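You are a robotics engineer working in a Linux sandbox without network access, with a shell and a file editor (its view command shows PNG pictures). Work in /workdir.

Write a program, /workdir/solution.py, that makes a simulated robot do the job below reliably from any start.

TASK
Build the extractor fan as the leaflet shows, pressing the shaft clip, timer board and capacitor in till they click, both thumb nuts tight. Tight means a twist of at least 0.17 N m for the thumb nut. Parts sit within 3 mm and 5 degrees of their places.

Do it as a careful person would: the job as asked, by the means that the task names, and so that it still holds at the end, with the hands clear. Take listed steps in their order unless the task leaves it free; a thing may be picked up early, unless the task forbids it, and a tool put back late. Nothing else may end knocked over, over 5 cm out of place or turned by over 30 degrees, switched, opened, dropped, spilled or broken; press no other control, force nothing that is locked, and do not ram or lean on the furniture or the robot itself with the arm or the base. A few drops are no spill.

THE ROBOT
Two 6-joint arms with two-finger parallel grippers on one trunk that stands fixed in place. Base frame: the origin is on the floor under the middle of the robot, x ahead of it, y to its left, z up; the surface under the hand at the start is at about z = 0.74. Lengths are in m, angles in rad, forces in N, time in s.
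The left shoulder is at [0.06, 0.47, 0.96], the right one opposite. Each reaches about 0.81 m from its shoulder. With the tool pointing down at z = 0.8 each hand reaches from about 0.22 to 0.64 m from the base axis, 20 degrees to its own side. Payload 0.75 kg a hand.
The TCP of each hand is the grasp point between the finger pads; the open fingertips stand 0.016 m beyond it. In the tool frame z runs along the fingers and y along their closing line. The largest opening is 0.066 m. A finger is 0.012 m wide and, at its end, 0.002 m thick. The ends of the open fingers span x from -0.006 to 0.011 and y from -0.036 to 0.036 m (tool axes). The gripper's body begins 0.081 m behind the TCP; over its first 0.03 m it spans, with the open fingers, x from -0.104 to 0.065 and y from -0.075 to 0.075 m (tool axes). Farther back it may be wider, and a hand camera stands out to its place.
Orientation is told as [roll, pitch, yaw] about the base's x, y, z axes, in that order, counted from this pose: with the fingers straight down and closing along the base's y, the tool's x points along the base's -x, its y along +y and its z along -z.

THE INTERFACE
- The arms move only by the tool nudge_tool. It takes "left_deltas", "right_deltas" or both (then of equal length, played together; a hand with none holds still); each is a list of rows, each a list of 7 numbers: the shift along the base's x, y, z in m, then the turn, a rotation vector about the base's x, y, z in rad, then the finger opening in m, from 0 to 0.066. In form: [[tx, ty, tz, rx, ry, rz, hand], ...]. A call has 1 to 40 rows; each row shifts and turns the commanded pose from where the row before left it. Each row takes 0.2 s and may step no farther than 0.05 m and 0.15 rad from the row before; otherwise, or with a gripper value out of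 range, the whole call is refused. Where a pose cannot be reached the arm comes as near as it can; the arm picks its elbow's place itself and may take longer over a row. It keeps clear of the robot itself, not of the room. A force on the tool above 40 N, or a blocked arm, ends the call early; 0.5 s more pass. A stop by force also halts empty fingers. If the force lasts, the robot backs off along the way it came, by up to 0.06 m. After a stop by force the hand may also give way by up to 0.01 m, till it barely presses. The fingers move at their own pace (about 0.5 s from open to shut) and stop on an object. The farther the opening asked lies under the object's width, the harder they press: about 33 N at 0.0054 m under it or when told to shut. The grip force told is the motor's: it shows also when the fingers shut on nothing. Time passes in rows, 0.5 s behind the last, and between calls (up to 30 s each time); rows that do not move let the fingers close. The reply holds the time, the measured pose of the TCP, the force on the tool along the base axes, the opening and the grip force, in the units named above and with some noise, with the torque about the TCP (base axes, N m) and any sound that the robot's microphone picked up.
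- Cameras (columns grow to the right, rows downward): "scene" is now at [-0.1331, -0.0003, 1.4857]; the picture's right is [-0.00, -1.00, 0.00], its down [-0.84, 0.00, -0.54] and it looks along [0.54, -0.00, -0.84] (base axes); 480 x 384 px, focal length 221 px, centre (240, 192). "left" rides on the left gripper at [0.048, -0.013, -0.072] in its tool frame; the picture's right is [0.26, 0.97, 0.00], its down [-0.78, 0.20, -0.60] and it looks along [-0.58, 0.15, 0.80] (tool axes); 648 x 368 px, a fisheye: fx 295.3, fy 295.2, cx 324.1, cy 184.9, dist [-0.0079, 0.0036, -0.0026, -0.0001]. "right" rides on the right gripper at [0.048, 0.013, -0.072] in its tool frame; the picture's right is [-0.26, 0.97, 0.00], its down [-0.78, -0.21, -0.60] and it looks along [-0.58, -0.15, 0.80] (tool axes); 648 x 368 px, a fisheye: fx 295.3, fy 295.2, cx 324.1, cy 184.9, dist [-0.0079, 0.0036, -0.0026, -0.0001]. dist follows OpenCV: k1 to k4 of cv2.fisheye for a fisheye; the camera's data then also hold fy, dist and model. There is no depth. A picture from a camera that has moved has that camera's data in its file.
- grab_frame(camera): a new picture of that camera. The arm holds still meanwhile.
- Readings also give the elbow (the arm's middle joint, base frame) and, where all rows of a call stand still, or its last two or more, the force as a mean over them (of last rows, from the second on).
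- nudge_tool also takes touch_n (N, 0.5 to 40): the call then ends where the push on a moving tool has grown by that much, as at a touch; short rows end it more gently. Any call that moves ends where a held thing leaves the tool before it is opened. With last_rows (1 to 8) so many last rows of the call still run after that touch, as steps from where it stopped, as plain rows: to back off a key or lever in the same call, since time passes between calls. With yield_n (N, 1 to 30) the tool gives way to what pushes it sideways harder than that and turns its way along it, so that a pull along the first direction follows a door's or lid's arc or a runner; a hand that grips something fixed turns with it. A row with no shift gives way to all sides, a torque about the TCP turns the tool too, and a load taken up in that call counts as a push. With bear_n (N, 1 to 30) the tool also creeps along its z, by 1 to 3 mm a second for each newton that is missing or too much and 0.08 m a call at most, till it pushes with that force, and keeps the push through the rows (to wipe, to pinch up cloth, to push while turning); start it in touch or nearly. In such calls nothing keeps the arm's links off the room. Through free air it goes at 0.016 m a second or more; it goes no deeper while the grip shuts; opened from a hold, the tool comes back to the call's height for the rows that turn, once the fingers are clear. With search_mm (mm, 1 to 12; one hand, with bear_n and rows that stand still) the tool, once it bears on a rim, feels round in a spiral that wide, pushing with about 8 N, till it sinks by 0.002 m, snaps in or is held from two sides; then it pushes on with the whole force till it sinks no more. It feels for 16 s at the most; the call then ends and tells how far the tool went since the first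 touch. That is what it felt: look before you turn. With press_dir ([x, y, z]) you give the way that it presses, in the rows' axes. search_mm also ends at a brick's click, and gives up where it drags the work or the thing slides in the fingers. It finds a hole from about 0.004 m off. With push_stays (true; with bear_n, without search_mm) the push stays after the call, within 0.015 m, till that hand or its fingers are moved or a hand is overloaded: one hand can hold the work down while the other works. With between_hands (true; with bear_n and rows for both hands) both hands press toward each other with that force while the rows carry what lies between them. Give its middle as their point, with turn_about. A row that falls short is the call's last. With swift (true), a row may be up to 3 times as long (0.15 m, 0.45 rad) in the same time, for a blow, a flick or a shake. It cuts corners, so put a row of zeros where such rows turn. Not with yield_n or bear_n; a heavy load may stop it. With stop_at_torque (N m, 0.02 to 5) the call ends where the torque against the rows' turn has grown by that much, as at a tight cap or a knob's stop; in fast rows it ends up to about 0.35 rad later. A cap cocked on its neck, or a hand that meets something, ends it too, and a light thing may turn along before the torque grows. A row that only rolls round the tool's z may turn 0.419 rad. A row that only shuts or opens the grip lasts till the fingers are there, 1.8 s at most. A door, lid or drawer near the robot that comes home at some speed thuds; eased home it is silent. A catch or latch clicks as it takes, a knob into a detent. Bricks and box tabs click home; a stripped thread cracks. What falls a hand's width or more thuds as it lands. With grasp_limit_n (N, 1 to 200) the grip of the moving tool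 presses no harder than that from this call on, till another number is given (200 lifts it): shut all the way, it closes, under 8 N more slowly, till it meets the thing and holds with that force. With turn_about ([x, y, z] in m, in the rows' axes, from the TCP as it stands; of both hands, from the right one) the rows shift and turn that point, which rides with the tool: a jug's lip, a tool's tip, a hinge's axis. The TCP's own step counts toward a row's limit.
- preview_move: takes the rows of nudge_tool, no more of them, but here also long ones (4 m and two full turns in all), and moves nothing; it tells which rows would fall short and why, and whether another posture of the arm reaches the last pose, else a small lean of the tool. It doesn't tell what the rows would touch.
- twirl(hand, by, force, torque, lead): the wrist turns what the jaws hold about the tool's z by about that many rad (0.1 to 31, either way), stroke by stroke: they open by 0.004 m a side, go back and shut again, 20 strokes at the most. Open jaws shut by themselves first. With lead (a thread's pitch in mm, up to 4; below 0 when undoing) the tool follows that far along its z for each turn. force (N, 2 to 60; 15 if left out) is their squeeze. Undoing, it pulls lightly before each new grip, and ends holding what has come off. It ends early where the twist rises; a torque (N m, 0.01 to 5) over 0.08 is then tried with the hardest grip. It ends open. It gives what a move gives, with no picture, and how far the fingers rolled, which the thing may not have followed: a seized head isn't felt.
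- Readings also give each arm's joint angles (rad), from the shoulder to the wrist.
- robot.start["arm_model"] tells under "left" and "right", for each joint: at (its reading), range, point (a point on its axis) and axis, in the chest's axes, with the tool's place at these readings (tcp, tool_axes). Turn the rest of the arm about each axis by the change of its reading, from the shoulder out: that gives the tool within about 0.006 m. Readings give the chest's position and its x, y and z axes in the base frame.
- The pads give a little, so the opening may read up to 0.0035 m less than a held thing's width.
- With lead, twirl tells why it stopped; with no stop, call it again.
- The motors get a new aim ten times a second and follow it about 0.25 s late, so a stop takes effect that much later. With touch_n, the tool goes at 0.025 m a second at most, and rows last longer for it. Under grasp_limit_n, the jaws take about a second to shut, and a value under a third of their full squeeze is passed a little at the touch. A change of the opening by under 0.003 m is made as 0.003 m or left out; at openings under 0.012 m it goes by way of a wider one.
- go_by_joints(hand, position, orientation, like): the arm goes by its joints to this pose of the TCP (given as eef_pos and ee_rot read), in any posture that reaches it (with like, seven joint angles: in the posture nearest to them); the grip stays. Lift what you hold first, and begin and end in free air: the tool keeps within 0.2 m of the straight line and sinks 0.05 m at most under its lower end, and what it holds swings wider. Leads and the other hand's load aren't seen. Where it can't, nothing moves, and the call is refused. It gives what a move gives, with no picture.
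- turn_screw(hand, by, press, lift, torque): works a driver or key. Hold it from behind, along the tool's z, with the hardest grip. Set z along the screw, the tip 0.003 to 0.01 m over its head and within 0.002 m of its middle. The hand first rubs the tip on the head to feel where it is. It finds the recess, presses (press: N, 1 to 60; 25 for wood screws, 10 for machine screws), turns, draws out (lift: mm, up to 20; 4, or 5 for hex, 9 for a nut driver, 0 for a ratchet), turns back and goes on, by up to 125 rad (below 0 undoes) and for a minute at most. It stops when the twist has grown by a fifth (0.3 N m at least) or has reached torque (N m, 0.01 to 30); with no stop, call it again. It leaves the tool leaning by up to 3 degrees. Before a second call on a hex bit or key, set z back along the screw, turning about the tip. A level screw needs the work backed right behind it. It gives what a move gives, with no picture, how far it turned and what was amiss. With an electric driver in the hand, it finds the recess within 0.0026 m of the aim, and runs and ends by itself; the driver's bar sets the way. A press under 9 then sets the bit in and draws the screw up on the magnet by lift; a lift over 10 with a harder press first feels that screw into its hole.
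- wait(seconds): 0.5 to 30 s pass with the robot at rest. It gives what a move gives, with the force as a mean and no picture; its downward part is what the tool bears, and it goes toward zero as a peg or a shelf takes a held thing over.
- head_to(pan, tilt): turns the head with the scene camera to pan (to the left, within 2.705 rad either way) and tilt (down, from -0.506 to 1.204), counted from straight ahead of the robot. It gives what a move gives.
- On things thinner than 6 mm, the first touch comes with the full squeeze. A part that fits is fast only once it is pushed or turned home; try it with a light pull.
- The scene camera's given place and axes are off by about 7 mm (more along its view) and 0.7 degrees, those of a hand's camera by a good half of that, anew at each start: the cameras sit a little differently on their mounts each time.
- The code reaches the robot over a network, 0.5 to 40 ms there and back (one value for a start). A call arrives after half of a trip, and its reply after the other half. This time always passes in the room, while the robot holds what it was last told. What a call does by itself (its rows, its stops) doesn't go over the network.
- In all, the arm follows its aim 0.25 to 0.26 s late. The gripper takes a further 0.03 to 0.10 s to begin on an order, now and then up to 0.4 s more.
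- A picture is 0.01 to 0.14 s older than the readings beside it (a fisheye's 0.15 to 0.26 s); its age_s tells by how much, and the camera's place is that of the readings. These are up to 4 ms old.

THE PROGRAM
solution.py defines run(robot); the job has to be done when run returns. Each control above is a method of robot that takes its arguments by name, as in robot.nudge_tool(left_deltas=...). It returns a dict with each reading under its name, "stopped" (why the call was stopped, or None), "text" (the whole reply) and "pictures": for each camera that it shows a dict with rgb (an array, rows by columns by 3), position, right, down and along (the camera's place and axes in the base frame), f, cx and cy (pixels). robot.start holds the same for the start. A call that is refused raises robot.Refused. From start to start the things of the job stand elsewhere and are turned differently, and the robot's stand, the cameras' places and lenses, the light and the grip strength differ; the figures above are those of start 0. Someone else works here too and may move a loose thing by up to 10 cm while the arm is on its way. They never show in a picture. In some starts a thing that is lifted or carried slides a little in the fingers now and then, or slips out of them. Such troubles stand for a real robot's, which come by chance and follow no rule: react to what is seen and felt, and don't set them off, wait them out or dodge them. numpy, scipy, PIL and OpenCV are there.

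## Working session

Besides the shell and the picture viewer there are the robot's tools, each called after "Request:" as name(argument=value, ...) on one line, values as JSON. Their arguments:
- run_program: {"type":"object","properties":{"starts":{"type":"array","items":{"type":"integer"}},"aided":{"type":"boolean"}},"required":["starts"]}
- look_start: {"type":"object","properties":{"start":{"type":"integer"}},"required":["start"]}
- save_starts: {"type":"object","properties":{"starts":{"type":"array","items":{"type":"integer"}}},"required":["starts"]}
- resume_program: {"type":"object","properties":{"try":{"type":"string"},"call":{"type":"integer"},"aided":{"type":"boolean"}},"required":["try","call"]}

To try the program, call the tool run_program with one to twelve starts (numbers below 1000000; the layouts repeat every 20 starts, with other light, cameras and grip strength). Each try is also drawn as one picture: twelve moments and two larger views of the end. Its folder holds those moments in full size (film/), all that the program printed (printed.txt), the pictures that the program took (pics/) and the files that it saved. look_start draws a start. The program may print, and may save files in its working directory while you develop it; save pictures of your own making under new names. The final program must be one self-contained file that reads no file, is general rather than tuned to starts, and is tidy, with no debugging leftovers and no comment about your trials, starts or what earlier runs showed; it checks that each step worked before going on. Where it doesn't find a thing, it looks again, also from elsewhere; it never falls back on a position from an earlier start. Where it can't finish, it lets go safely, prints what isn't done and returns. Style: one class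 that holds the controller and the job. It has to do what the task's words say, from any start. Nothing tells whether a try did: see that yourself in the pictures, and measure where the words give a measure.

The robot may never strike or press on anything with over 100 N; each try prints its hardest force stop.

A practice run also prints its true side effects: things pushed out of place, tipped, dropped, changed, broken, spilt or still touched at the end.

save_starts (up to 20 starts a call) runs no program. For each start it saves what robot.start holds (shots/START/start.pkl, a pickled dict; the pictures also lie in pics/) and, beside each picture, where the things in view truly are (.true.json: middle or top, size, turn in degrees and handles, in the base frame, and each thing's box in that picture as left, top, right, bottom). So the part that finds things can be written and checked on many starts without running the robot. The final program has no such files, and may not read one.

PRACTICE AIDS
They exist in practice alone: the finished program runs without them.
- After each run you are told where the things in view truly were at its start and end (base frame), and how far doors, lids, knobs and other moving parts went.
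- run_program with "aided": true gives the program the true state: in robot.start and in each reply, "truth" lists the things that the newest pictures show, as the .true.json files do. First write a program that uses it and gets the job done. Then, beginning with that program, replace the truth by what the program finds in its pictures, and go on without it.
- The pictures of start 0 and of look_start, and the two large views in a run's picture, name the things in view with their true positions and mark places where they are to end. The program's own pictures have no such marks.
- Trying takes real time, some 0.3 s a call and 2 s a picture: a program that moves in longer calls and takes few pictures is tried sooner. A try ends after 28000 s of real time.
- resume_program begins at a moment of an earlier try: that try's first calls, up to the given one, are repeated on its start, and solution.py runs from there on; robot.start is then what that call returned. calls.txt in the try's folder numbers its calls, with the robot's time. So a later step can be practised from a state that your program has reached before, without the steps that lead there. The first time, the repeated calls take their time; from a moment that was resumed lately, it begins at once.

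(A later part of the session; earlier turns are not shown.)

```bash
cd /workdir; sed -n 420,770p solution.py
```

```text
def in_sight(view, points, blockers):
    """Which points lie in the picture with neither the fingers nor a blocker before them."""
    eye = view["camera"][:3, 3]
    free = in_frame(view["lens"], project(view["lens"], apply(inv(view["camera"]), points)))
    for where, solids, margin in [(view["tool"], view["fingers"], 0.8), *[(w, s, 0.3) for w, s in blockers]]:
        free &= ~hidden(apply(inv(where), points), apply(inv(where), eye), solids, margin)
    return free


def visible_edges(view, shape, place, blockers):
    """The edges of a shape at a place that the camera can see, in the base frame."""
    eye = apply(inv(place), view["camera"][:3, 3])
    edges = outline(shape, eye)
    edges = edges[~hidden(edges[:, :3], eye, shape["solids"])]
    points, turn = apply(place, edges[:, :3]), place[:3, :3].T
    return np.c_[points, edges[:, 3:6] @ turn, edges[:, 6:9] @ turn, edges[:, 9]][in_sight(view, points, blockers)]


def edge_pixels(view, edges):
    """Where edges lie in the picture: pixel, tangent, normal and half width."""
    local = inv(view["camera"])
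    centre, ahead, aside = (project(view["lens"], apply(local, edges[:, :3] + shift))
                            for shift in (0, edges[:, 3:6] * 0.5, edges[:, 6:9]))
    tangent = (ahead - centre) / (norm(ahead - centre, axis=1)[:, None] + 1e-9)
    normal = np.c_[-tangent[:, 1], tangent[:, 0]]
    half = ((aside - centre) * normal).sum(1)
    normal *= np.where(half < 0, -1, 1)[:, None]
    return centre, tangent, normal, np.where(edges[:, 9] <= SLOT, np.abs(half).clip(1), 0)


def find_edges(view, edges, reach):
    """The strongest fitting edge near each model edge: its pixel, normal, offset and weight."""
    centre, tangent, normal, half = edge_pixels(view, edges)
    offsets = np.arange(-reach, reach + 0.01, 0.5)

    def slope(shift):
        spots = centre[:, None] + (offsets + shift[:, None])[..., None] * normal[:, None]
        return sum(sample(view["features"], spots + (along * tangent + 0.7 * normal)[:, None])
                   - sample(view["features"], spots + (along * tangent - 0.7 * normal)[:, None])
                   for along in (-1.3, 0, 1.3)) / 3

    kind = edges[:, 9:].astype(int)
    change = slope(-half) - (slope(half) * (kind <= SLOT)[..., None] if (kind <= SLOT).any() else 0)
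    strength = np.where(kind == STEP, norm(change, axis=2), (change * CONTRAST[kind]).sum(2))
    peaks = (strength[:, 1:-1] >= strength[:, :-2]) & (strength[:, 1:-1] >= strength[:, 2:])
    merit = peaks * np.sqrt(strength[:, 1:-1].clip(0)) * np.exp(-0.7 * (offsets[1:-1] / reach) ** 2)
    best, each = merit.argmax(1) + 1, np.arange(len(edges))
    before, top, after = (strength[each, best + k] for k in (-1, 0, 1))
    offset = offsets[best] + 0.25 * np.clip((before - after) / (before - 2 * top + after - 1e-9), -2, 2)
    weight = np.clip((top - 3) / 12, 0, 1) * (merit.max(1) > 0)
    return centre + normal * offset[:, None], normal, offset, weight


def shifted(place, axes, change):
    return axes @ pose(change[:3], change[3:]) @ inv(axes) @ place


def refine(view, shape, prior, sigma, axes, blockers, change, reaches):
    """Gauss-Newton steps on a change of the prior place, given in axes and held back by sigma."""
    local = inv(view["camera"])
    information, found, count = np.zeros((6, 6)), 0.0, 0
    for reach in reaches:
        place = shifted(prior, axes, change)
        edges = visible_edges(view, shape, place, blockers)
        if len(edges) < 8:
            break
        target, normal, offset, weight = find_edges(view, edges, reach)
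        glare = sample(view["features"], target - normal * offset[:, None])[:, 0] > GLARE
        own = apply(inv(place), edges[:, :3])

        def across(trial):
            return (project(view["lens"], apply(local @ shifted(prior, axes, trial), own)) * normal).sum(1)

        goal, start, first = (target * normal).sum(1), across(change), change
        steps = np.array([1e-2] * 3 + [1e-4] * 3)
        jacobian = np.stack([(across(change + d) - start) / s for d, s in zip(np.diag(steps), steps)], 1)
        for scale in (0.5, 0.3, 0.2, 0.2):
            miss = goal - start - jacobian @ (change - first)
            trust = weight / (1 + (miss / (scale * reach)) ** 2) ** 2 * (4 / reach ** 2)
            information = jacobian.T @ (jacobian * trust[:, None])
            change = change + np.linalg.solve(information + np.diag(sigma ** -2.0),
                                              jacobian.T @ (trust * miss) - change / sigma ** 2)
        hits = weight * np.exp(-(miss / shape["fuzz"]) ** 2)
        found, count = hits.sum(), (1 - 0.7 * glare * (1 - hits)).sum()
    return {"place": shifted(prior, axes, change), "change": change, "information": information,
            "found": found, "match": found / max(count, 20)}


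def guesses(view, shape, prior, sigma, axes, blockers, tries):
    """Promising changes of the prior place, from a random search on a blurred picture."""
    edges = visible_edges(view, shape, prior, blockers)
    if len(edges) < 8:
        return []
    edges = edges[::1 + len(edges) // 160]
    _, _, normal, half = edge_pixels(view, edges)
    own, local = apply(inv(axes), edges[:, :3]), inv(view["camera"]) @ axes
    kind, random = edges[:, 9].astype(int), np.random.default_rng(0)

    def scores(changes, blur):
        image = cv2.GaussianBlur(view["features"], (0, 0), blur)
        moved = own @ Rotation.from_rotvec(changes[:, 3:]).as_matrix().transpose(0, 2, 1) + changes[:, None, :3]
        pixels = project(view["lens"], apply(local, moved))
        step = normal * (half + 1.6 * blur)[:, None]
        low, middle, high = (sample(image, pixels + k * step) for k in (-1, 0, 1))
        ridge, slope = ((change * CONTRAST[kind]).sum(2) for change in (2 * middle - low - high, high - low))
        rise = np.where(kind == STEP, norm(high - low, axis=2), slope)
        strength = np.where(kind <= SLOT, ridge - np.abs(slope) / 2, rise / 2)
        return (np.tanh(strength.clip(0) / 20) * in_frame(view["lens"], pixels)).mean(1) \
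            - 0.004 * ((changes / sigma) ** 2).sum(1)

    changes = random.normal(size=(tries, 6)) * sigma
    changes = changes[np.argsort(-scores(changes, 2.5))[:12]]
    for spread, blur in ((0.3, 2.5), (0.2, 2.0), (0.12, 1.6), (0.07, 1.2)):
        near = changes[:, None] + random.normal(size=(12, tries // 30, 6)) * sigma * spread
        near[:, 0] = changes
        merit = scores(near.reshape(-1, 6), blur).reshape(12, -1)
        changes = near[np.arange(12), merit.argmax(1)]
    return list(changes[np.argsort(-merit.max(1))[:4]])


def fit(view, shape, prior, sigma, axes=None, blockers=(), tries=0):
    """The place near the prior where the shape matches the picture best.

    sigma tells how far it may be shifted (mm) and turned (degrees) along and about the given axes."""
    sigma = np.r_[sigma[:3], np.radians(sigma[3:])]
    axes = prior if axes is None else axes
    starts = [np.zeros(6)] + (guesses(view, shape, prior, sigma, axes, blockers, tries) if tries else [])
    fits = [refine(view, shape, prior, sigma, axes, blockers, start, (6, 4, 2.5, 2)) for start in starts]
    return max(fits, key=lambda f: f["found"] - 0.3 * ((f["change"] / sigma) ** 2).sum())


def best_fit(fits):
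    return max(fits, key=lambda found: found["found"] * found["match"])


# ---------------------------------------------------------------- searching pictures by colour

WOOD = (0, 0, -0.15)


def silhouette(view, points):
    """The pixels that the hull of these points covers."""
    mask = np.zeros(view["rgb"].shape[:2], np.uint8)
    pixels = project(view["lens"], apply(inv(view["camera"]), points))
    return cv2.fillConvexPoly(mask, cv2.convexHull(np.round(pixels).astype(np.int32)), 1) > 0


def tints(view):
    """Warmth, greenness and brightness of each pixel against the table's, and which pixels show the room."""
    red, green, blue = cv2.split(np.log(cv2.GaussianBlur(view["rgb"].astype(np.float32), (0, 0), 0.8) + 8))
    colours = np.dstack([red - blue, green - (red + blue) / 2, (red + green + blue) / 3])
    shown = in_frame(view["lens"], np.dstack(np.mgrid[:368, :648][::-1]), 6)
    for half in np.split(finger_skin(view["width"]), 2):
        for z in range(16, -70, -8):
            shown &= ~silhouette(view, apply(view["tool"], half[np.abs(half[:, 2] - z + 4) < 9] * (1.15, 1, 1)))
    top = corners(range(200, 720, 10), range(-400, 650, 10), (TABLE,))
    pixels = project(view["lens"], apply(inv(view["camera"]), top))
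    table = sample(colours, pixels)[sample(shown.astype(np.float32), pixels) > 0.9]
    table = table if len(table) > 20 else colours[shown]
    return colours - np.median(table[table[:, 0] >= np.median(table[:, 0])], 0), shown


def likeness(colours, colour):
    return np.exp(-(((colours - np.float32(colour)) / np.float32([0.33, 0.13, 0.8])) ** 2).sum(-1))


def likely_spots(views, masks, colour, filled, free, height, count=30):
    """The spots on the table where the pictures most look like a patch of this colour and size."""
    step = 6 if filled > 60 else 3 if filled > 12 else 2
    grid = np.mgrid[100:900:step, -620:860:step, 1:2].transpose(1, 2, 3, 0)[:, :, 0] * (1, 1, TABLE + height)
    radius = norm(np.mgrid[-free - 12:free + 13:step, -free - 12:free + 13:step], axis=0)
    kernels = [(radius <= filled).astype(np.float32), ((radius >= free) & (radius <= free + 12)).astype(np.float32)]
    sums = np.zeros(grid.shape[:2] + (3,), np.float32)
    for view, mask in zip(views, masks):
        x, y, z = view["camera"][:3, 3]
        near = np.hypot(grid[:, :1, 0] - x, grid[:1, :, 1] - y) < 1.4 * (z - TABLE)
        layers = np.dstack([likeness(view["tints"], colour) * mask, likeness(view["tints"], WOOD) * mask, mask])
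        sums[near] += sample(layers, project(view["lens"], apply(inv(view["camera"]), grid[near])))
    inside, around = (cv2.filter2D(sums, -1, k / k.sum()) for k in kernels)
    inside, around = (share[..., :2] / (share[..., 2:] + 0.2) for share in (inside, around))
    merit = (inside - around)[..., 0] * np.minimum(1.5 * around[..., 1], 1) ** 2
    merit[(grid[..., 0] <= 190) | (grid[..., 0] >= 790)] = 0
    spots = []
    while len(spots) < count and merit.max() > 0.06:
        spot = grid.reshape(-1, 3)[merit.argmax()]
        spots.append((spot, merit.max()))
        merit[norm(grid - spot, axis=2) < max(filled, 20)] = 0
    return spots


# ---------------------------------------------------------------- how the parts are held and where they go
# Per part: the width between the fingers, the height of the fingertips on it, the squeeze (N), and in how many
# turns about its axis it is the same.
HANDLING = {"housing": (4, 40, 200, 1), "mount": (4, 10, 15, 24), "flap": (3, 51, 200, 1), "motor": (6, 25, 200, 24),
            "impeller": (16, 5, 200, 24), "clip": (15, 2.5, 200, 24), "capacitor": (25, 36, 200, 24),
            "board": (1.6, 43, 200, 1), "ring": (52, 4.5, 20, 24), "filter": (58, 4, 20, 24),
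            "cover": (34.5, 28.5, 200, 2), "nut": (24, 3, 200, 24)}
# Per part, in the leaflet's order: where it sits in the housing, how far above that it may first meet its seat, below
# which height it has surely entered, and how hard it is pressed in (N).
SEATS = {"mount": ((*AXIS, 4), 8, 4.5, 10), "flap": ((-48.9, 64.1, 4), 51, 42, 8),
         "motor": ((*AXIS, 4), 18, 14, 18), "impeller": ((*AXIS, 26), 24, 20, 12),
         "clip": ((*AXIS, 41), 9, 5.5, 20), "board": ((60, -34, 6), 17, 10.5, 20),
         "capacitor": ((*SOCKET, 4), 17, 13.5, 20), "ring": ((*AXIS, 50.3), 6, 2.5, 5),
         "filter": ((*AXIS, 53), 12, 8, 5), "cover": ((0, 0, 46), 15, 11, 6),
         "nut 1": ((*STUDS[0], 77.3), 7, 3.5, 3), "nut 2": ((*STUDS[1], 77.3), 7, 3.5, 3)}
# For parts that can lie on their side or stand on their head: the radius and the height of what they roll on.
ROLLING = {"capacitor": (12.5, 54), "clip": (7.4, 11.7), "nut": (12, 14), "mount": (23, 17.3), "motor": (18, 20.4)}
CLICKING = ("clip", "board", "capacitor")
STANDING = ("flap", "board")
NUTS = ("nut 1", "nut 2")
# Per part, in the order in which they are looked for: its colour against the table's (warmth, greenness,
# brightness), a radius that it fills, one that it leaves free, and the height at which that holds.
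LOOKS = {"housing": ((-0.53, -0.04, 0.4), 70, 125, 30), "cover": ((-0.53, -0.04, 0.6), 72, 122, 22),
         "board": ((-0.5, 0.23, 0), 10, 32, 50), "flap": ((0.35, 0.16, 0.15), 10, 32, 45),
         "ring": ((-0.6, -0.05, 0.3), 50, 57, 3), "impeller": ((-1.2, -0.03, 0.1), 34, 44, 12),
         "filter": ((-0.55, -0.04, 0.5), 25, 33, 12), "capacitor": ((-0.55, -0.05, 0.65), 15, 33, 15),
         "mount": ((-0.4, -0.05, -0.55), 23, 29, 10), "clip": ((0.4, -0.42, 0), 6, 12, 7),
         "nut": ((-0.55, -0.04, 0.6), 10, 17, 10), "motor": ((-0.42, -0.05, 0.3), 17, 24, 16)}
PARTS = (*list(LOOKS)[:-2], *NUTS, "motor")
# For parts whose outline is the same both ways round: the half turn, points on the marked face, its normal, and
# weights (of the three tints, of how much the face looks up, and of 1) whose sum is positive for the marked face.
MARKS = {"capacitor": (pose((0, 0, 54), (np.pi, 0, 0)), circle(5, 54, count=8), UP, (0, 0, -3, 3, -2.25)),
         "board": (pose(turn=(0, 0, np.pi)), corners((1,), (-16, -12, -8, 8, 12, 16), (21, 25, 29)), (1, 0, 0),
                   (0, -5, 0, 0, 1.5))}
# How far a part may lie from where it was taken (mm and degrees along and about the tool's axes), and after a slide.
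PLAY = {"housing": (3, 1, 2, 2, 4, 4), "cover": (0.8, 0.6, 1, 1, 1.5, 1.5), "mount": (1, 0.6, 1, 1.5, 2, 1.5)}
FIRM, SLIDE = (0.6, 0.5, 0.9, 0.5, 1, 0.5), (2.5, 0, 5, 0, 4, 0)
RELAY_COST, LEEWAY = 1.5, 3.0
# Twists on a nut (N m): where it counts as loaded, as snug and as tight, and where to leave off.
LOADED, SNUG, TIGHT, UTMOST = 0.09, 0.15, 0.18, 0.28
# The wrist's roll to either side and the turn before which no nut can be down (rad), the thread's pitch and length,
# and the fingers' opening round a nut.
STROKE, RUN_DOWN, PITCH, THREAD, ROUND_NUT = 2.2, 34.0, 0.8, 5.0, 42.0
PECKS = np.vstack([np.zeros((2, 3)), circle(1.0, count=5), circle(2.0, count=8)])
DRIFTS = [pose(shift, (0, 0, turn)) for shift, turn in zip(circle(10, count=4), (0.12, -0.12, -0.12, 0.12))]
LEANS = (0, 0.2, 0.4, 0.6, 0.75, 0.9)
SURVEY = ((290, 100, -0.3), (440, 170, -0.2), (540, 280, 0.15), (440, 380, -0.3), (440, 560, -0.3), (290, 500, -0.3))
SIDES = ((0, 0.1), (0, 0.5), (0.7, 0.45), (0.9, 0), (1.9, 0), (-0.7, 0.45), (-0.9, 0), (-1.9, 0))
PLATFORM = [box((0, 192), (-620, 620), (0, 108))]
LEAFLET = [box((x, x + 20), (-700, 500), (0, 2 * (x - 750))) for x in range(770, 900, 20)]


def kind_of(name):
    return name.split()[0]


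@cache
def footprint(name):
    """Points on a part's outside, close enough together to check it against the map."""
    points = np.vstack([corner for _, corner in SHAPES[kind_of(name)]["solids"]])
    low, high = points.min(0), points.max(0)
    grid = corners(*[np.linspace(a, b, int((b - a) / 10) + 2) for a, b in zip(low[:2], high[:2])], (low[2], high[2]))
    if name != "holder" and HANDLING[kind_of(name)][3] > 2:
        grid = np.vstack([grid[norm(grid[:, :2], axis=1) < high[0]], circle(high[0], low[2], count=24),
                          circle(high[0], high[2], count=24)])
    return grid


def pinch(tips, heading, lean, ahead=2.0):
    """The tool pose that has the pads round an upright line, with the fingertips reaching down to this point of it."""
    return tool_at(tips + (7 * np.cos(lean) + 5.5 * abs(np.sin(lean))) * UP, heading, lean) @ pose((-ahead, 0, -9))


@cache
def grasps(name):
    """The ways to hold a part: the tool's pose in the part's frame, the width between the fingers and a cost."""
    kind = kind_of(name)
    width, tips = HANDLING[kind][:2]

    def grasp(x, y, heading, lean, cost=0.0):
        return pinch((x, y, tips), heading, lean, 0 if kind == "nut" else 2), width, cost

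    if kind == "housing":
        return [grasp(AXIS[0] + 54 * np.cos(a), 54 * np.sin(a), a + side, lean, 1.5 * a * a)
                for a in np.linspace(-0.9, 0.9, 7) for side in (-np.pi / 2, np.pi / 2) for lean in LEANS[:5]]
    if kind in STANDING:
        along = 0 if kind == "flap" else np.pi / 2
        return [grasp(0, 0, along + flip, lean) for flip in (0, np.pi) for lean in (-0.4, -0.2, *LEANS[:5])]
    if kind == "mount":
        return [grasp(0, 21, 0, lean) for lean in LEANS]
    if kind == "cover":
        return [grasp(0, 0, heading, lean) for heading in np.arange(12) * np.pi / 12 for lean in (*LEANS, 1.0)]
    return [grasp(0, 0, 0, lean) for lean in LEANS[:1 if kind == "capacitor" else None]]


@cache
def slants(name):
    """More ways to hold a part that is not upright: at slopes that serve to turn it up, and askew to reach far."""
    radius, height = ROLLING[kind_of(name)]

    def grasp(z, slope, depth, skew=0.0):
        return pose((0, 0, z), (skew, 0, 0)) @ tool_at((0, 0, 0), 0, np.radians(slope)) @ pose((-2, 0, depth - TIP))

    if name != "capacitor":
        return [(grasp(height / 2 + max(8.5 - height / 2, 0) * np.sign(90 - slope), side * slope, 3.5), 2 * radius, 0.0)
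                for slope in (38, 52, 70, 90, 110, 128, 142, 170) for side in (-1, 1)]
    return [*[(grasp(z, side * slope, 6), 2 * radius, abs(z - 30) / 40)
              for z in (30, 14, 44) for slope in (38, 45, 55, 70, 90, 110, 125, 135, 142) for side in (-1, 1)],
            *[(pose(turn=(0, 0, turn)) @ grasp(27, 0, depth, side * np.pi / 2), height, 2.5 - depth / 3)
              for turn in (0, np.pi / 24) for side in (-1, 1) for depth in (6, 0)],
            *[(grasp(z, slope, depth, side * skew), height, cost) for slope in (-142, -38, 38, 142) for side in (-1, 1)
              for z, depth, skew, cost in ((27, 3, 1.1, 3.0), (13, 6, 0.4, 4.0), (41, 6, 0.4, 4.0))]]


def tampers(name):
    """The ways to press on a fitted part with the shut fingertips, as grasps of the housing."""
    top = np.add(SEATS[name][0], footprint(name)[:, 2].max() * UP)
    headings = (0, np.pi) if name == "board" else np.arange(12) * np.pi / 6
    return [(tool_at(top, heading, lean) @ pose((-2, 0, -TIP)), 0.0, 0.0) for heading in headings for lean in (0, 0.2)]


def levellers(angle):
    """The ways to take the wall of the fitted mount at about this angle, as grasps of the housing."""
    return [(pinch((AXIS[0] + 20.5 * np.cos(a), 20.5 * np.sin(a), 14), a + side, lean), 12.5, 3 * abs(a - angle))
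            for a in angle + np.linspace(-1.5, 1.5, 11) for side in (-np.pi / 2, np.pi / 2) for lean in LEANS[:3]]


@cache
def braces(name):
    """Tool poses in the housing's frame that hold the other stud, out of the way of a hand that turns this nut."""
    x, y, _ = SEATS[name][0]
    tools = [pinch((-x, -y, 75.3), heading, lean)
             for heading in np.arange(24) * np.pi / 12 for lean in (0.2, 0.4, 0.6, 0.75)]
    return np.array([tool for tool in tools if norm(apply(tool, HAND_SKIN)[:, :2] - (x, y), axis=1).min() > 132])


def equivalents(name, place):
    count = HANDLING[kind_of(name)][3]
    return np.array([place @ pose(turn=(0, 0, 2 * np.pi * i / count)) for i in range(count)])


def rests(name, x, y, tipped):
    """The ways in which a part can be at a spot on the table; the flap and the board stand in their holder."""
    turns = np.arange(12) * np.pi / 6
    if tipped:
        radius, height = ROLLING[kind_of(name)]
        lying = pose((0, 0, radius), (0, np.pi / 2, 0)) @ pose((0, 0, -height / 2))
        upset = [flat(x, y) @ pose((0, 0, height), (np.pi, 0, 0))] if name in ("clip", *NUTS) else []
        return [flat(x, y), *[flat(x, y, yaw) @ lying for yaw in turns], *upset]
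    if name in STANDING:
        return [flat(x, y, yaw, TABLE + 10) for yaw in turns[:6]]
    return [flat(x, y, yaw) for yaw in turns[:{"cover": 6, "housing": 12}.get(name, 1)]]


class FanBuilder:
    """Drives both arms, keeps track of the parts and builds the fan."""

    class Failed(Exception):
        """A step did not work."""
```

```bash
cd /workdir; sed -n 770,1130p solution.py
```

```text
    class Lost(Failed):
        """The named thing is not where it should be."""

    def __init__(self, robot):
        self.robot = robot
        self.reading = dict(robot.start)
        self.chain = {hand: self.read_chain(hand) for hand in HANDS}
        self.zero = {hand: np.zeros(6) for hand in HANDS}
        self.mount = {hand: self.read_mount(hand) for hand in HANDS}
        self.mount_error = {hand: np.zeros(6) for hand in HANDS}
        self.aim = {hand: pose(self.read_pose(hand)[:3, 3]) @ TOOL_DOWN for hand in HANDS}
        self.opening = {hand: OPEN for hand in HANDS}
        self.lag = {hand: np.array([[0, -6, 2, 0, -20, 0], [5.5, 13, 7, 2.5, 2.5, 5]]).T / 1000 for hand in HANDS}
        self.lag_doubt = {hand: np.tile(np.diag([0.01, 0.003]) ** 2, (6, 1, 1)) for hand in HANDS}
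        self.sightings = []
        self.housing_moves = 0
        self.clicked = False
        self.where = {}
        self.fitted = []
        self.tipped = {"capacitor"}
        self.turned = dict.fromkeys(NUTS, 0.0)
        self.stops = {name: [] for name in NUTS}
        self.held = dict.fromkeys(HANDS)
        self.taken = dict.fromkeys(HANDS)
        self.source = dict.fromkeys(HANDS)

    # ------------------------------------------------------------ kinematics

    def read_chain(self, hand):
        arm = self.reading["arm_model"][hand]
        chest = np.eye(4)
        chest[:3, :3] = np.transpose(self.reading["chest axes"])
        chest[:3, 3] = np.multiply(self.reading["chest position"], 1000)
        tool = pose(np.multiply(arm["tcp"], 1000), Rotation.from_matrix(np.transpose(arm["tool_axes"])).as_rotvec())
        axes = np.array(arm["axis"])[JOINTS] @ chest[:3, :3].T
        return {"at": np.array(arm["at"])[JOINTS], "range": np.array(arm["range"])[JOINTS], "tool": chest @ tool,
                "points": apply(chest, np.array(arm["point"])[JOINTS] * 1000),
                "axes": axes / norm(axes, axis=1)[:, None]}

    def read_pose(self, hand):
        turn = Rotation.from_euler("xyz", self.reading[hand + "_ee_rot"]).as_rotvec()
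        return pose(np.multiply(self.reading[hand + "_eef_pos"], 1000), turn) @ TOOL_DOWN

    def read_mount(self, hand):
        picture = self.reading["pictures"][hand]
        turn = Rotation.from_matrix(np.transpose([picture[key] for key in ("right", "down", "along")])).as_rotvec()
        return inv(self.read_pose(hand)) @ pose(np.multiply(picture["position"], 1000), turn)

    def forward(self, hand, joints):
        """The tool pose at these joint angles, and its Jacobian."""
        chain = self.chain[hand]
        moved, points, axes = np.eye(4), np.empty((6, 3)), np.empty((6, 3))
        for i, angle in enumerate(joints - chain["at"]):
            points[i], axes[i] = apply(moved, chain["points"][i]), moved[:3, :3] @ chain["axes"][i]
            step = pose(turn=axes[i] * angle)
            step[:3, 3] = points[i] - step[:3, :3] @ points[i]
            moved = step @ moved
        tool = moved @ chain["tool"]
        return tool, np.vstack([np.cross(axes, tool[:3, 3] - points).T, axes.T])

    def solve(self, hand, target, joints):
        """Joint angles near the given ones for a tool pose, and by how much they miss it."""
        weights = np.array([1, 1, 1, 200, 200, 200])
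        low, high = self.chain[hand]["range"].T
        for _ in range(30):
            tool, jacobian = self.forward(hand, joints)
            miss = np.r_[target[:3, 3] - tool[:3, 3], cv2.Rodrigues(target[:3, :3] @ tool[:3, :3].T)[0][:, 0]] * weights
            if norm(miss) < 0.02:
                break
            jacobian = jacobian * weights[:, None]
            step = np.linalg.solve(jacobian.T @ jacobian + 20 * np.eye(6), jacobian.T @ miss)
            joints = np.clip(joints + step * min(1, 0.4 / np.abs(step).max()), low + 0.01, high - 0.01)
        return joints, norm(miss)

    def joints(self, hand):
        """The joint angles as the motors tell them."""
        return self.solve(hand, self.read_pose(hand), np.array(self.reading[hand + "_joint angles"])[JOINTS])[0]

    def tool(self, hand):
        """Where the tool truly is."""
        return self.forward(hand, self.joints(hand) + self.zero[hand])[0]

    def width(self, hand):
        return self.reading[hand + "_width"] * 1000

    # ------------------------------------------------------------ motion

    def call(self, control, **arguments):
        try:
            reply = getattr(self.robot, control)(**arguments)
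        except self.robot.Refused as refusal:
            raise self.Failed(f"{control} was refused: {refusal}") from refusal
        self.reading.update(reply)
        self.clicked |= any(text.startswith("heard") and "snap" in text for text in reply["text"].split("\n"))
        return reply

    def resync(self, hand):
        """Takes up the commanded pose again after the robot has changed it by itself."""
        self.aim[hand] = self.forward(hand, self.joints(hand) + self.lag[hand][:, 0])[0]
        self.lag_doubt[hand][:, 0, 0] += 0.02 ** 2

    def send(self, hand, aims, **options):
        """Commands these poses one after the other; tells whether all of them were played."""
        rows, last = [], self.aim[hand]
        for aim in aims:
            shift, turn = (aim[:3, 3] - last[:3, 3]) / 1000, turn_of(aim @ inv(last))
            pieces = int(max(norm(shift) / 0.049, norm(turn) / 0.148)) + 1
            rows += [[*map(float, np.r_[shift, turn] / pieces), self.opening[hand] / 1000]] * pieces
            last = aim
        self.aim[hand] = last
        rows += [[0.0] * 6 + [self.opening[hand] / 1000]] * 2
        for first in range(0, len(rows), 40):
            reply = self.call("nudge_tool", **{hand + "_deltas": rows[first:first + 40]}, **options)
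            if reply["stopped"] or "out of reach" in reply["text"]:
                for each in HANDS:
                    self.resync(each)
                if self.held[hand] and "left the tool" in str(reply["stopped"]):
                    self.lose(hand)
                return False
        return True

    def drive(self, hand, course, loads=None, learn=True):
        """Follows true joint angles, leading each joint by its sag and friction and by the load it is to exert."""
        start = last = self.joints(hand) + self.zero[hand]
        side, aims = np.zeros(6), []
        for i, joints in enumerate(course):
            side = np.clip(side + (joints - last) / 0.0012, -1, 1)
            asked = joints - self.zero[hand] + self.lag[hand][:, 0] + self.lag[hand][:, 1] * side
            if loads is not None:
                asked = asked + self.forward(hand, joints)[1].T @ loads[i] / STIFFNESS
            aims.append(self.forward(hand, asked)[0])
            last = joints
        done = self.send(hand, aims)
        if done and learn:
            self.learn_lag(hand, asked, side, self.joints(hand) + self.zero[hand] - start)
        return done

    def learn_lag(self, hand, asked, side, travel):
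        """A Kalman step on each joint's sag and friction."""
        behind = asked - self.joints(hand)
        for i in range(6):
            doubt = self.lag_doubt[hand][i]
            doubt += np.diag([0.0007 ** 2 + (0.012 * norm(travel[:3])) ** 2, 0.0003 ** 2])
            way = side[i] if abs(side[i]) == 1 else np.sign(travel[i]) * (abs(travel[i]) > 0.004)
            if way:
                row = np.array([1, way])
                gain = doubt @ row / (row @ doubt @ row + 0.002 ** 2)
                self.lag[hand][i] += gain * (behind[i] - row @ self.lag[hand][i])
                self.lag[hand][i, 1] = np.clip(self.lag[hand][i, 1], 0.001, 0.04)
                doubt -= np.outer(gain, row @ doubt)

    def course(self, hand, targets):
        joints, course = self.joints(hand) + self.zero[hand], []
        for target in targets:
            joints = self.solve(hand, target, joints)[0]
            course.append(joints)
        return course

    def move(self, hand, target, pace=25.0, learn=True):
        """A straight move at so many mm a row."""
        return self.drive(hand, self.course(hand, straight(self.tool(hand), target, pace)), learn=learn)

    def settle(self, hand, target, slack=0.5, tries=6, point=(0, 0, TIP)):
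        """Corrects till the given point of the tool is within slack of where the target pose puts it."""
        for _ in range(tries):
            tool = self.tool(hand)
            miss = apply(target, point) - apply(tool, point)
            if norm(miss * (1, 1, 0.6)) < slack and norm(turn_of(target @ inv(tool))) < 0.012 + 0.01 * slack:
                return True
            self.move(hand, target)
        return False

    def travel(self, hand, target, gap=25.0):
        """Goes up, across by the joints and down to the target, clear of everything known."""
        heights, skin = widened(self.heights(), 14), np.vstack([finger_skin(self.opening[hand])[::3], HAND_SKIN])
        if self.held[hand]:
            name, hold = self.held[hand]
            skin = np.vstack([skin, apply(hold, footprint(name))])
        for _ in range(3):
            start = self.tool(hand)
            begin, end = postures(hand, np.array([within_reach(hand, start), within_reach(hand, target)]))[0]
            count = int(max(norm(target[:3, 3] - start[:3, 3]) / 30, np.abs(end - begin).max() / 0.11)) + 2
            across = [self.forward(hand, joints)[0] for joints in np.linspace(begin, end, count)]
            level = max(tool[2, 3] + gap - headroom(heights, apply(tool, skin)) for tool in across)
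            across = [within_reach(hand, raised(tool, max(level, z) - tool[2, 3]))
                      for tool, z in zip(across, np.linspace(start[2, 3], target[2, 3], count))]
            if self.drive(hand, self.course(hand, straight(start, across[0], 15) + across[1:]
                                            + straight(across[-1], target, 15))):
                return
        raise self.Failed("the arm did not get through")

    def press(self, hand, target, force, rows=3, before=0.0):
        """Aims at the target and bears down on what is in the way, from one force to another."""
        joints = self.course(hand, [target])[0]
        loads = [np.array([0, 0, -f, 0, 0, 0]) for f in np.linspace(before, force, rows + 1)[1:]]
        return self.drive(hand, [joints] * rows, loads, learn=False)

    def grip(self, hand, opening, force=None):
        self.opening[hand] = float(np.clip(opening, 0, OPEN))
        self.send(hand, [self.aim[hand]], **({} if force is None else {"grasp_limit_n": force}))
        return self.width(hand)

    # ------------------------------------------------------------ seeing and calibrating

    def look(self, hand):
        picture = self.call("grab_frame", camera=hand)["pictures"][hand]
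        view = {"hand": hand, "rgb": picture["rgb"], "features": features(picture["rgb"]), "joints": self.joints(hand),
                "lens": (picture["f"], picture["fy"], picture["cx"], picture["cy"], *picture["dist"]),
                "fingers": fingers(self.width(hand)), "width": self.width(hand)}
        view["tints"], view["shown"] = tints(self.locate_view(view))
        return view

    def camera(self, hand, joints, zero, error):
        tool = self.forward(hand, joints + zero)[0]
        return tool, tool @ pose(error[:3]) @ self.mount[hand] @ pose(turn=error[3:])

    def locate_view(self, view):
        hand = view["hand"]
        view["tool"], view["camera"] = self.camera(hand, view["joints"], self.zero[hand], self.mount_error[hand])
        return view

    def sight_housing(self, view, sigma, tries):
        """Measures the camera against the housing and keeps that for the calibration."""
        axes = pose(self.where["housing"][:3, 3] + (0, 0, 50))
        found = fit(view, SHAPES["housing"], self.where["housing"], sigma, axes, tries=tries)
        if found["match"] < 0.5 or found["found"] < 70:
            return
        spread = inv(found["information"] * 2 + np.diag([0.01] * 3 + [100] * 3))
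        spread += np.diag([0.15] * 3 + [0.001] * 3) ** 2
        self.sightings.append({"hand": view["hand"], "joints": view["joints"], "stand": self.housing_moves,
                               "seen": inv(view["camera"]) @ found["place"], "root": np.linalg.cholesky(inv(spread)).T})
        self.calibrate()

    def calibrate(self):
        """Finds the joints' zeros, the cameras' seats and the housing's places that fit all sightings."""
        stands = sorted({s["stand"] for s in self.sightings})
        spread = np.tile([0.02, 0.006, 0.006, 0.035, 0.03, 0.04, 2.5, 2.5, 2.5, 0.006, 0.006, 0.006], 2)
        guess = [np.r_[self.zero[hand], self.mount_error[hand]] for hand in HANDS]
        for stand in stands:
            s = next(s for s in self.sightings if s["stand"] == stand)
            hand = s["hand"]
            place = self.camera(hand, s["joints"], self.zero[hand], self.mount_error[hand])[1] @ s["seen"]
            guess.append([place[0, 3], place[1, 3], yaw_of(place)])

        def misses(x):
            out = [x[:24] / spread]
            for s in self.sightings:
                own = x[12 * HANDS.index(s["hand"]):][:12]
                seen = self.camera(s["hand"], s["joints"], own[:6], own[6:])[1] @ s["seen"]
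                true = flat(*x[24 + 3 * stands.index(s["stand"]):][:3])
                shift = apply(seen, (0, 0, 50)) - apply(true, (0, 0, 50))
                out.append(s["root"] @ np.r_[shift, cv2.Rodrigues(seen[:3, :3] @ true[:3, :3].T)[0][:, 0]])
            return np.concatenate(out)

        scale = np.r_[spread, [5, 5, 0.05] * len(stands)]
        x = least_squares(misses, np.concatenate(guess), x_scale=scale, loss="soft_l1", f_scale=2, max_nfev=15).x
        for i, hand in enumerate(HANDS):
            self.zero[hand], self.mount_error[hand] = x[12 * i:12 * i + 6], x[12 * i + 6:12 * i + 12]
        self.put("housing", flat(*x[-3:]))
        return norm(misses(x)[24:].reshape(-1, 6), axis=1)

    def weed_sightings(self):
        """Drops the sightings that don't agree with the others."""
        while self.sightings:
            errors = self.calibrate()
            worst = self.sightings[errors.argmax()]
            alike = sum(s["hand"] == worst["hand"] and s["stand"] == worst["stand"] for s in self.sightings)
            if errors.max() < 7 or alike < 4:
                return
            del self.sightings[errors.argmax()]


    # ------------------------------------------------------------ finding things

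    def vantage(self, hand, point, turn, lean, distance, floor=110):
        """The reachable tool pose that shows a point most nearly from the wished side, slope and distance."""
        choices = corners(turn * np.linspace(1, 0, 5), lean + np.arange(0, 1.05, 0.15), distance * 1.2 ** np.arange(6))
        choices = choices[np.argsort(norm((choices - (turn, lean, distance)) / (0.5, 0.25, 80), axis=1))]
        tools = np.array([tool_at(point, bearing(hand, point) + side, slope)
                          @ pose((0.33 * far - 48, 0, 72 - 0.94 * far)) for side, slope, far in choices])
        heights, skin = widened(self.heights(), 20), np.vstack([finger_skin(OPEN)[::3], HAND_SKIN])
        for tool in tools[strain(hand, tools) < 2]:
            points = apply(tool, skin)
            if headroom(heights, points) > 25 and points[:, 2].min() > TABLE + floor:
                return tool
        return None

    def look_from(self, hand, tool):
        """A picture from this pose, or from higher up where the open fingers would come too near something."""
        room = headroom(widened(self.heights(), 8), apply(tool, finger_skin(OPEN)))
        self.park(OTHER[hand])
        self.travel(hand, within_reach(hand, raised(tool, max(16 - room, 0))))
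        if not self.held[hand] and self.opening[hand] < OPEN:
            self.grip(hand, OPEN)
        return self.look(hand)

    def survey(self, hand, turn=0.0):
        """Pictures of one side of the table."""
        side = 1 if hand == "left" else -1
        return [self.look_from(hand, within_reach(hand, tool_at((x, side * y, 1040), turn, lean)))
                for x, y, lean in SURVEY]

    def study_housing(self, hand, sides):
        """Calibrates an arm by looking at the housing from several sides."""
        been = []
        for turn, lean in sides:
            tool = self.vantage(hand, self.where["housing"][:3, 3] + (0, 0, 40), turn, lean, 210)
            if tool is None or any(np.allclose(tool, other) for other in been):
                continue
            been.append(tool)
            rough = sum(s["hand"] == hand and s["stand"] == self.housing_moves for s in self.sightings) < 3
            sigma, tries = ((12, 12, 6, 3, 3, 4), 3000) if rough else ((3, 3, 3, 1, 1, 1), 600)
            self.sight_housing(self.look_from(hand, tool), sigma, tries)

    def detect(self, views, name, least, slack=1.0):
        """Searches the pictures for a part, leaving out what is known; gives its place or None."""
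        kind, masks = kind_of(name), []
        colour, filled, free, height = LOOKS[kind]
        lift = SEATS[name][0][2] if name in self.fitted else 0
        unknown = {name, "holder"} | (set(STANDING) if name in STANDING else set())
        unknown |= {"housing", *self.fitted} if name in ("housing", *self.fitted) else set()
        for view in views:
            masks.append(view["shown"].copy())
            for other, place in self.where.items():
                if other not in unknown:
                    masks[-1] &= ~silhouette(view, apply(place, footprint(other)))
        best, best_merit, faint = None, 0.0, 0.0
        for spot, contrast in likely_spots(views, masks, colour, filled, free, height + lift):
            if contrast < faint:
                break
            patch = spot + np.vstack([circle(filled), circle(filled / 2)])
            worth = [sample(mask.astype(np.float32), project(v["lens"], apply(inv(v["camera"]), patch))).mean()
                     - norm(spot - v["camera"][:3, 3]) / 1200 for v, mask in zip(views, masks)]
            chosen = [views[i] for i in np.argsort(worth)[::-1][:2] if worth[i] > max(max(worth) - 0.25, 0)]
            if not chosen:
                continue
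            sigma = np.array([6 + filled / 12] * 2 + [1, 0.5, 0.5, 0]) * slack + (0, 0, 0, 0, 0, 12)
            places = rests(name, *spot[:2], name in self.tipped)[:7 if name in MARKS else None]
            fits = [best_fit(self.match(chosen[0], name, raised(place, lift), sigma) for place in places)]
            fits += [self.match(view, name, fits[0]["place"], sigma * (0.6, 0.6, 1, 1, 1, 0.2)) for view in chosen[1:]]
            match = np.mean([f["match"] for f in fits])
            merit = match * contrast * np.sqrt(max(f["found"] for f in fits))
            if fits[0]["match"] > least and match > least - 0.05 and merit > best_merit:
                best, best_merit, faint = fits[0]["place"], merit, match * contrast / 2.5
        return best

    def beside_board(self, views, name, least):
        """Searches the pictures for a part in the holder's other slot; gives its place or None."""
        if "board" not in self.where:
            return None
        board = self.where["board"]
        views = sorted(views, key=lambda view: norm(view["camera"][:3, 3] - board[:3, 3]))[:6]
        places = [flat(*apply(board, (side, 0, 0))[:2], yaw_of(board) + np.pi / 2, TABLE + 10) for side in (-47, 47)]
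        best = best_fit(self.match(view, name, place, (4, 4, 1, 0.5, 0.5, 3)) for place in places for view in views)
        return best["place"] if best["match"] > least + 0.1 else None

    def shape(self, name):
        return (TIPPED_SHAPES if name in self.tipped else SHAPES)[kind_of(name)]

    def match(self, view, name, place, sigma, tries=600):
```

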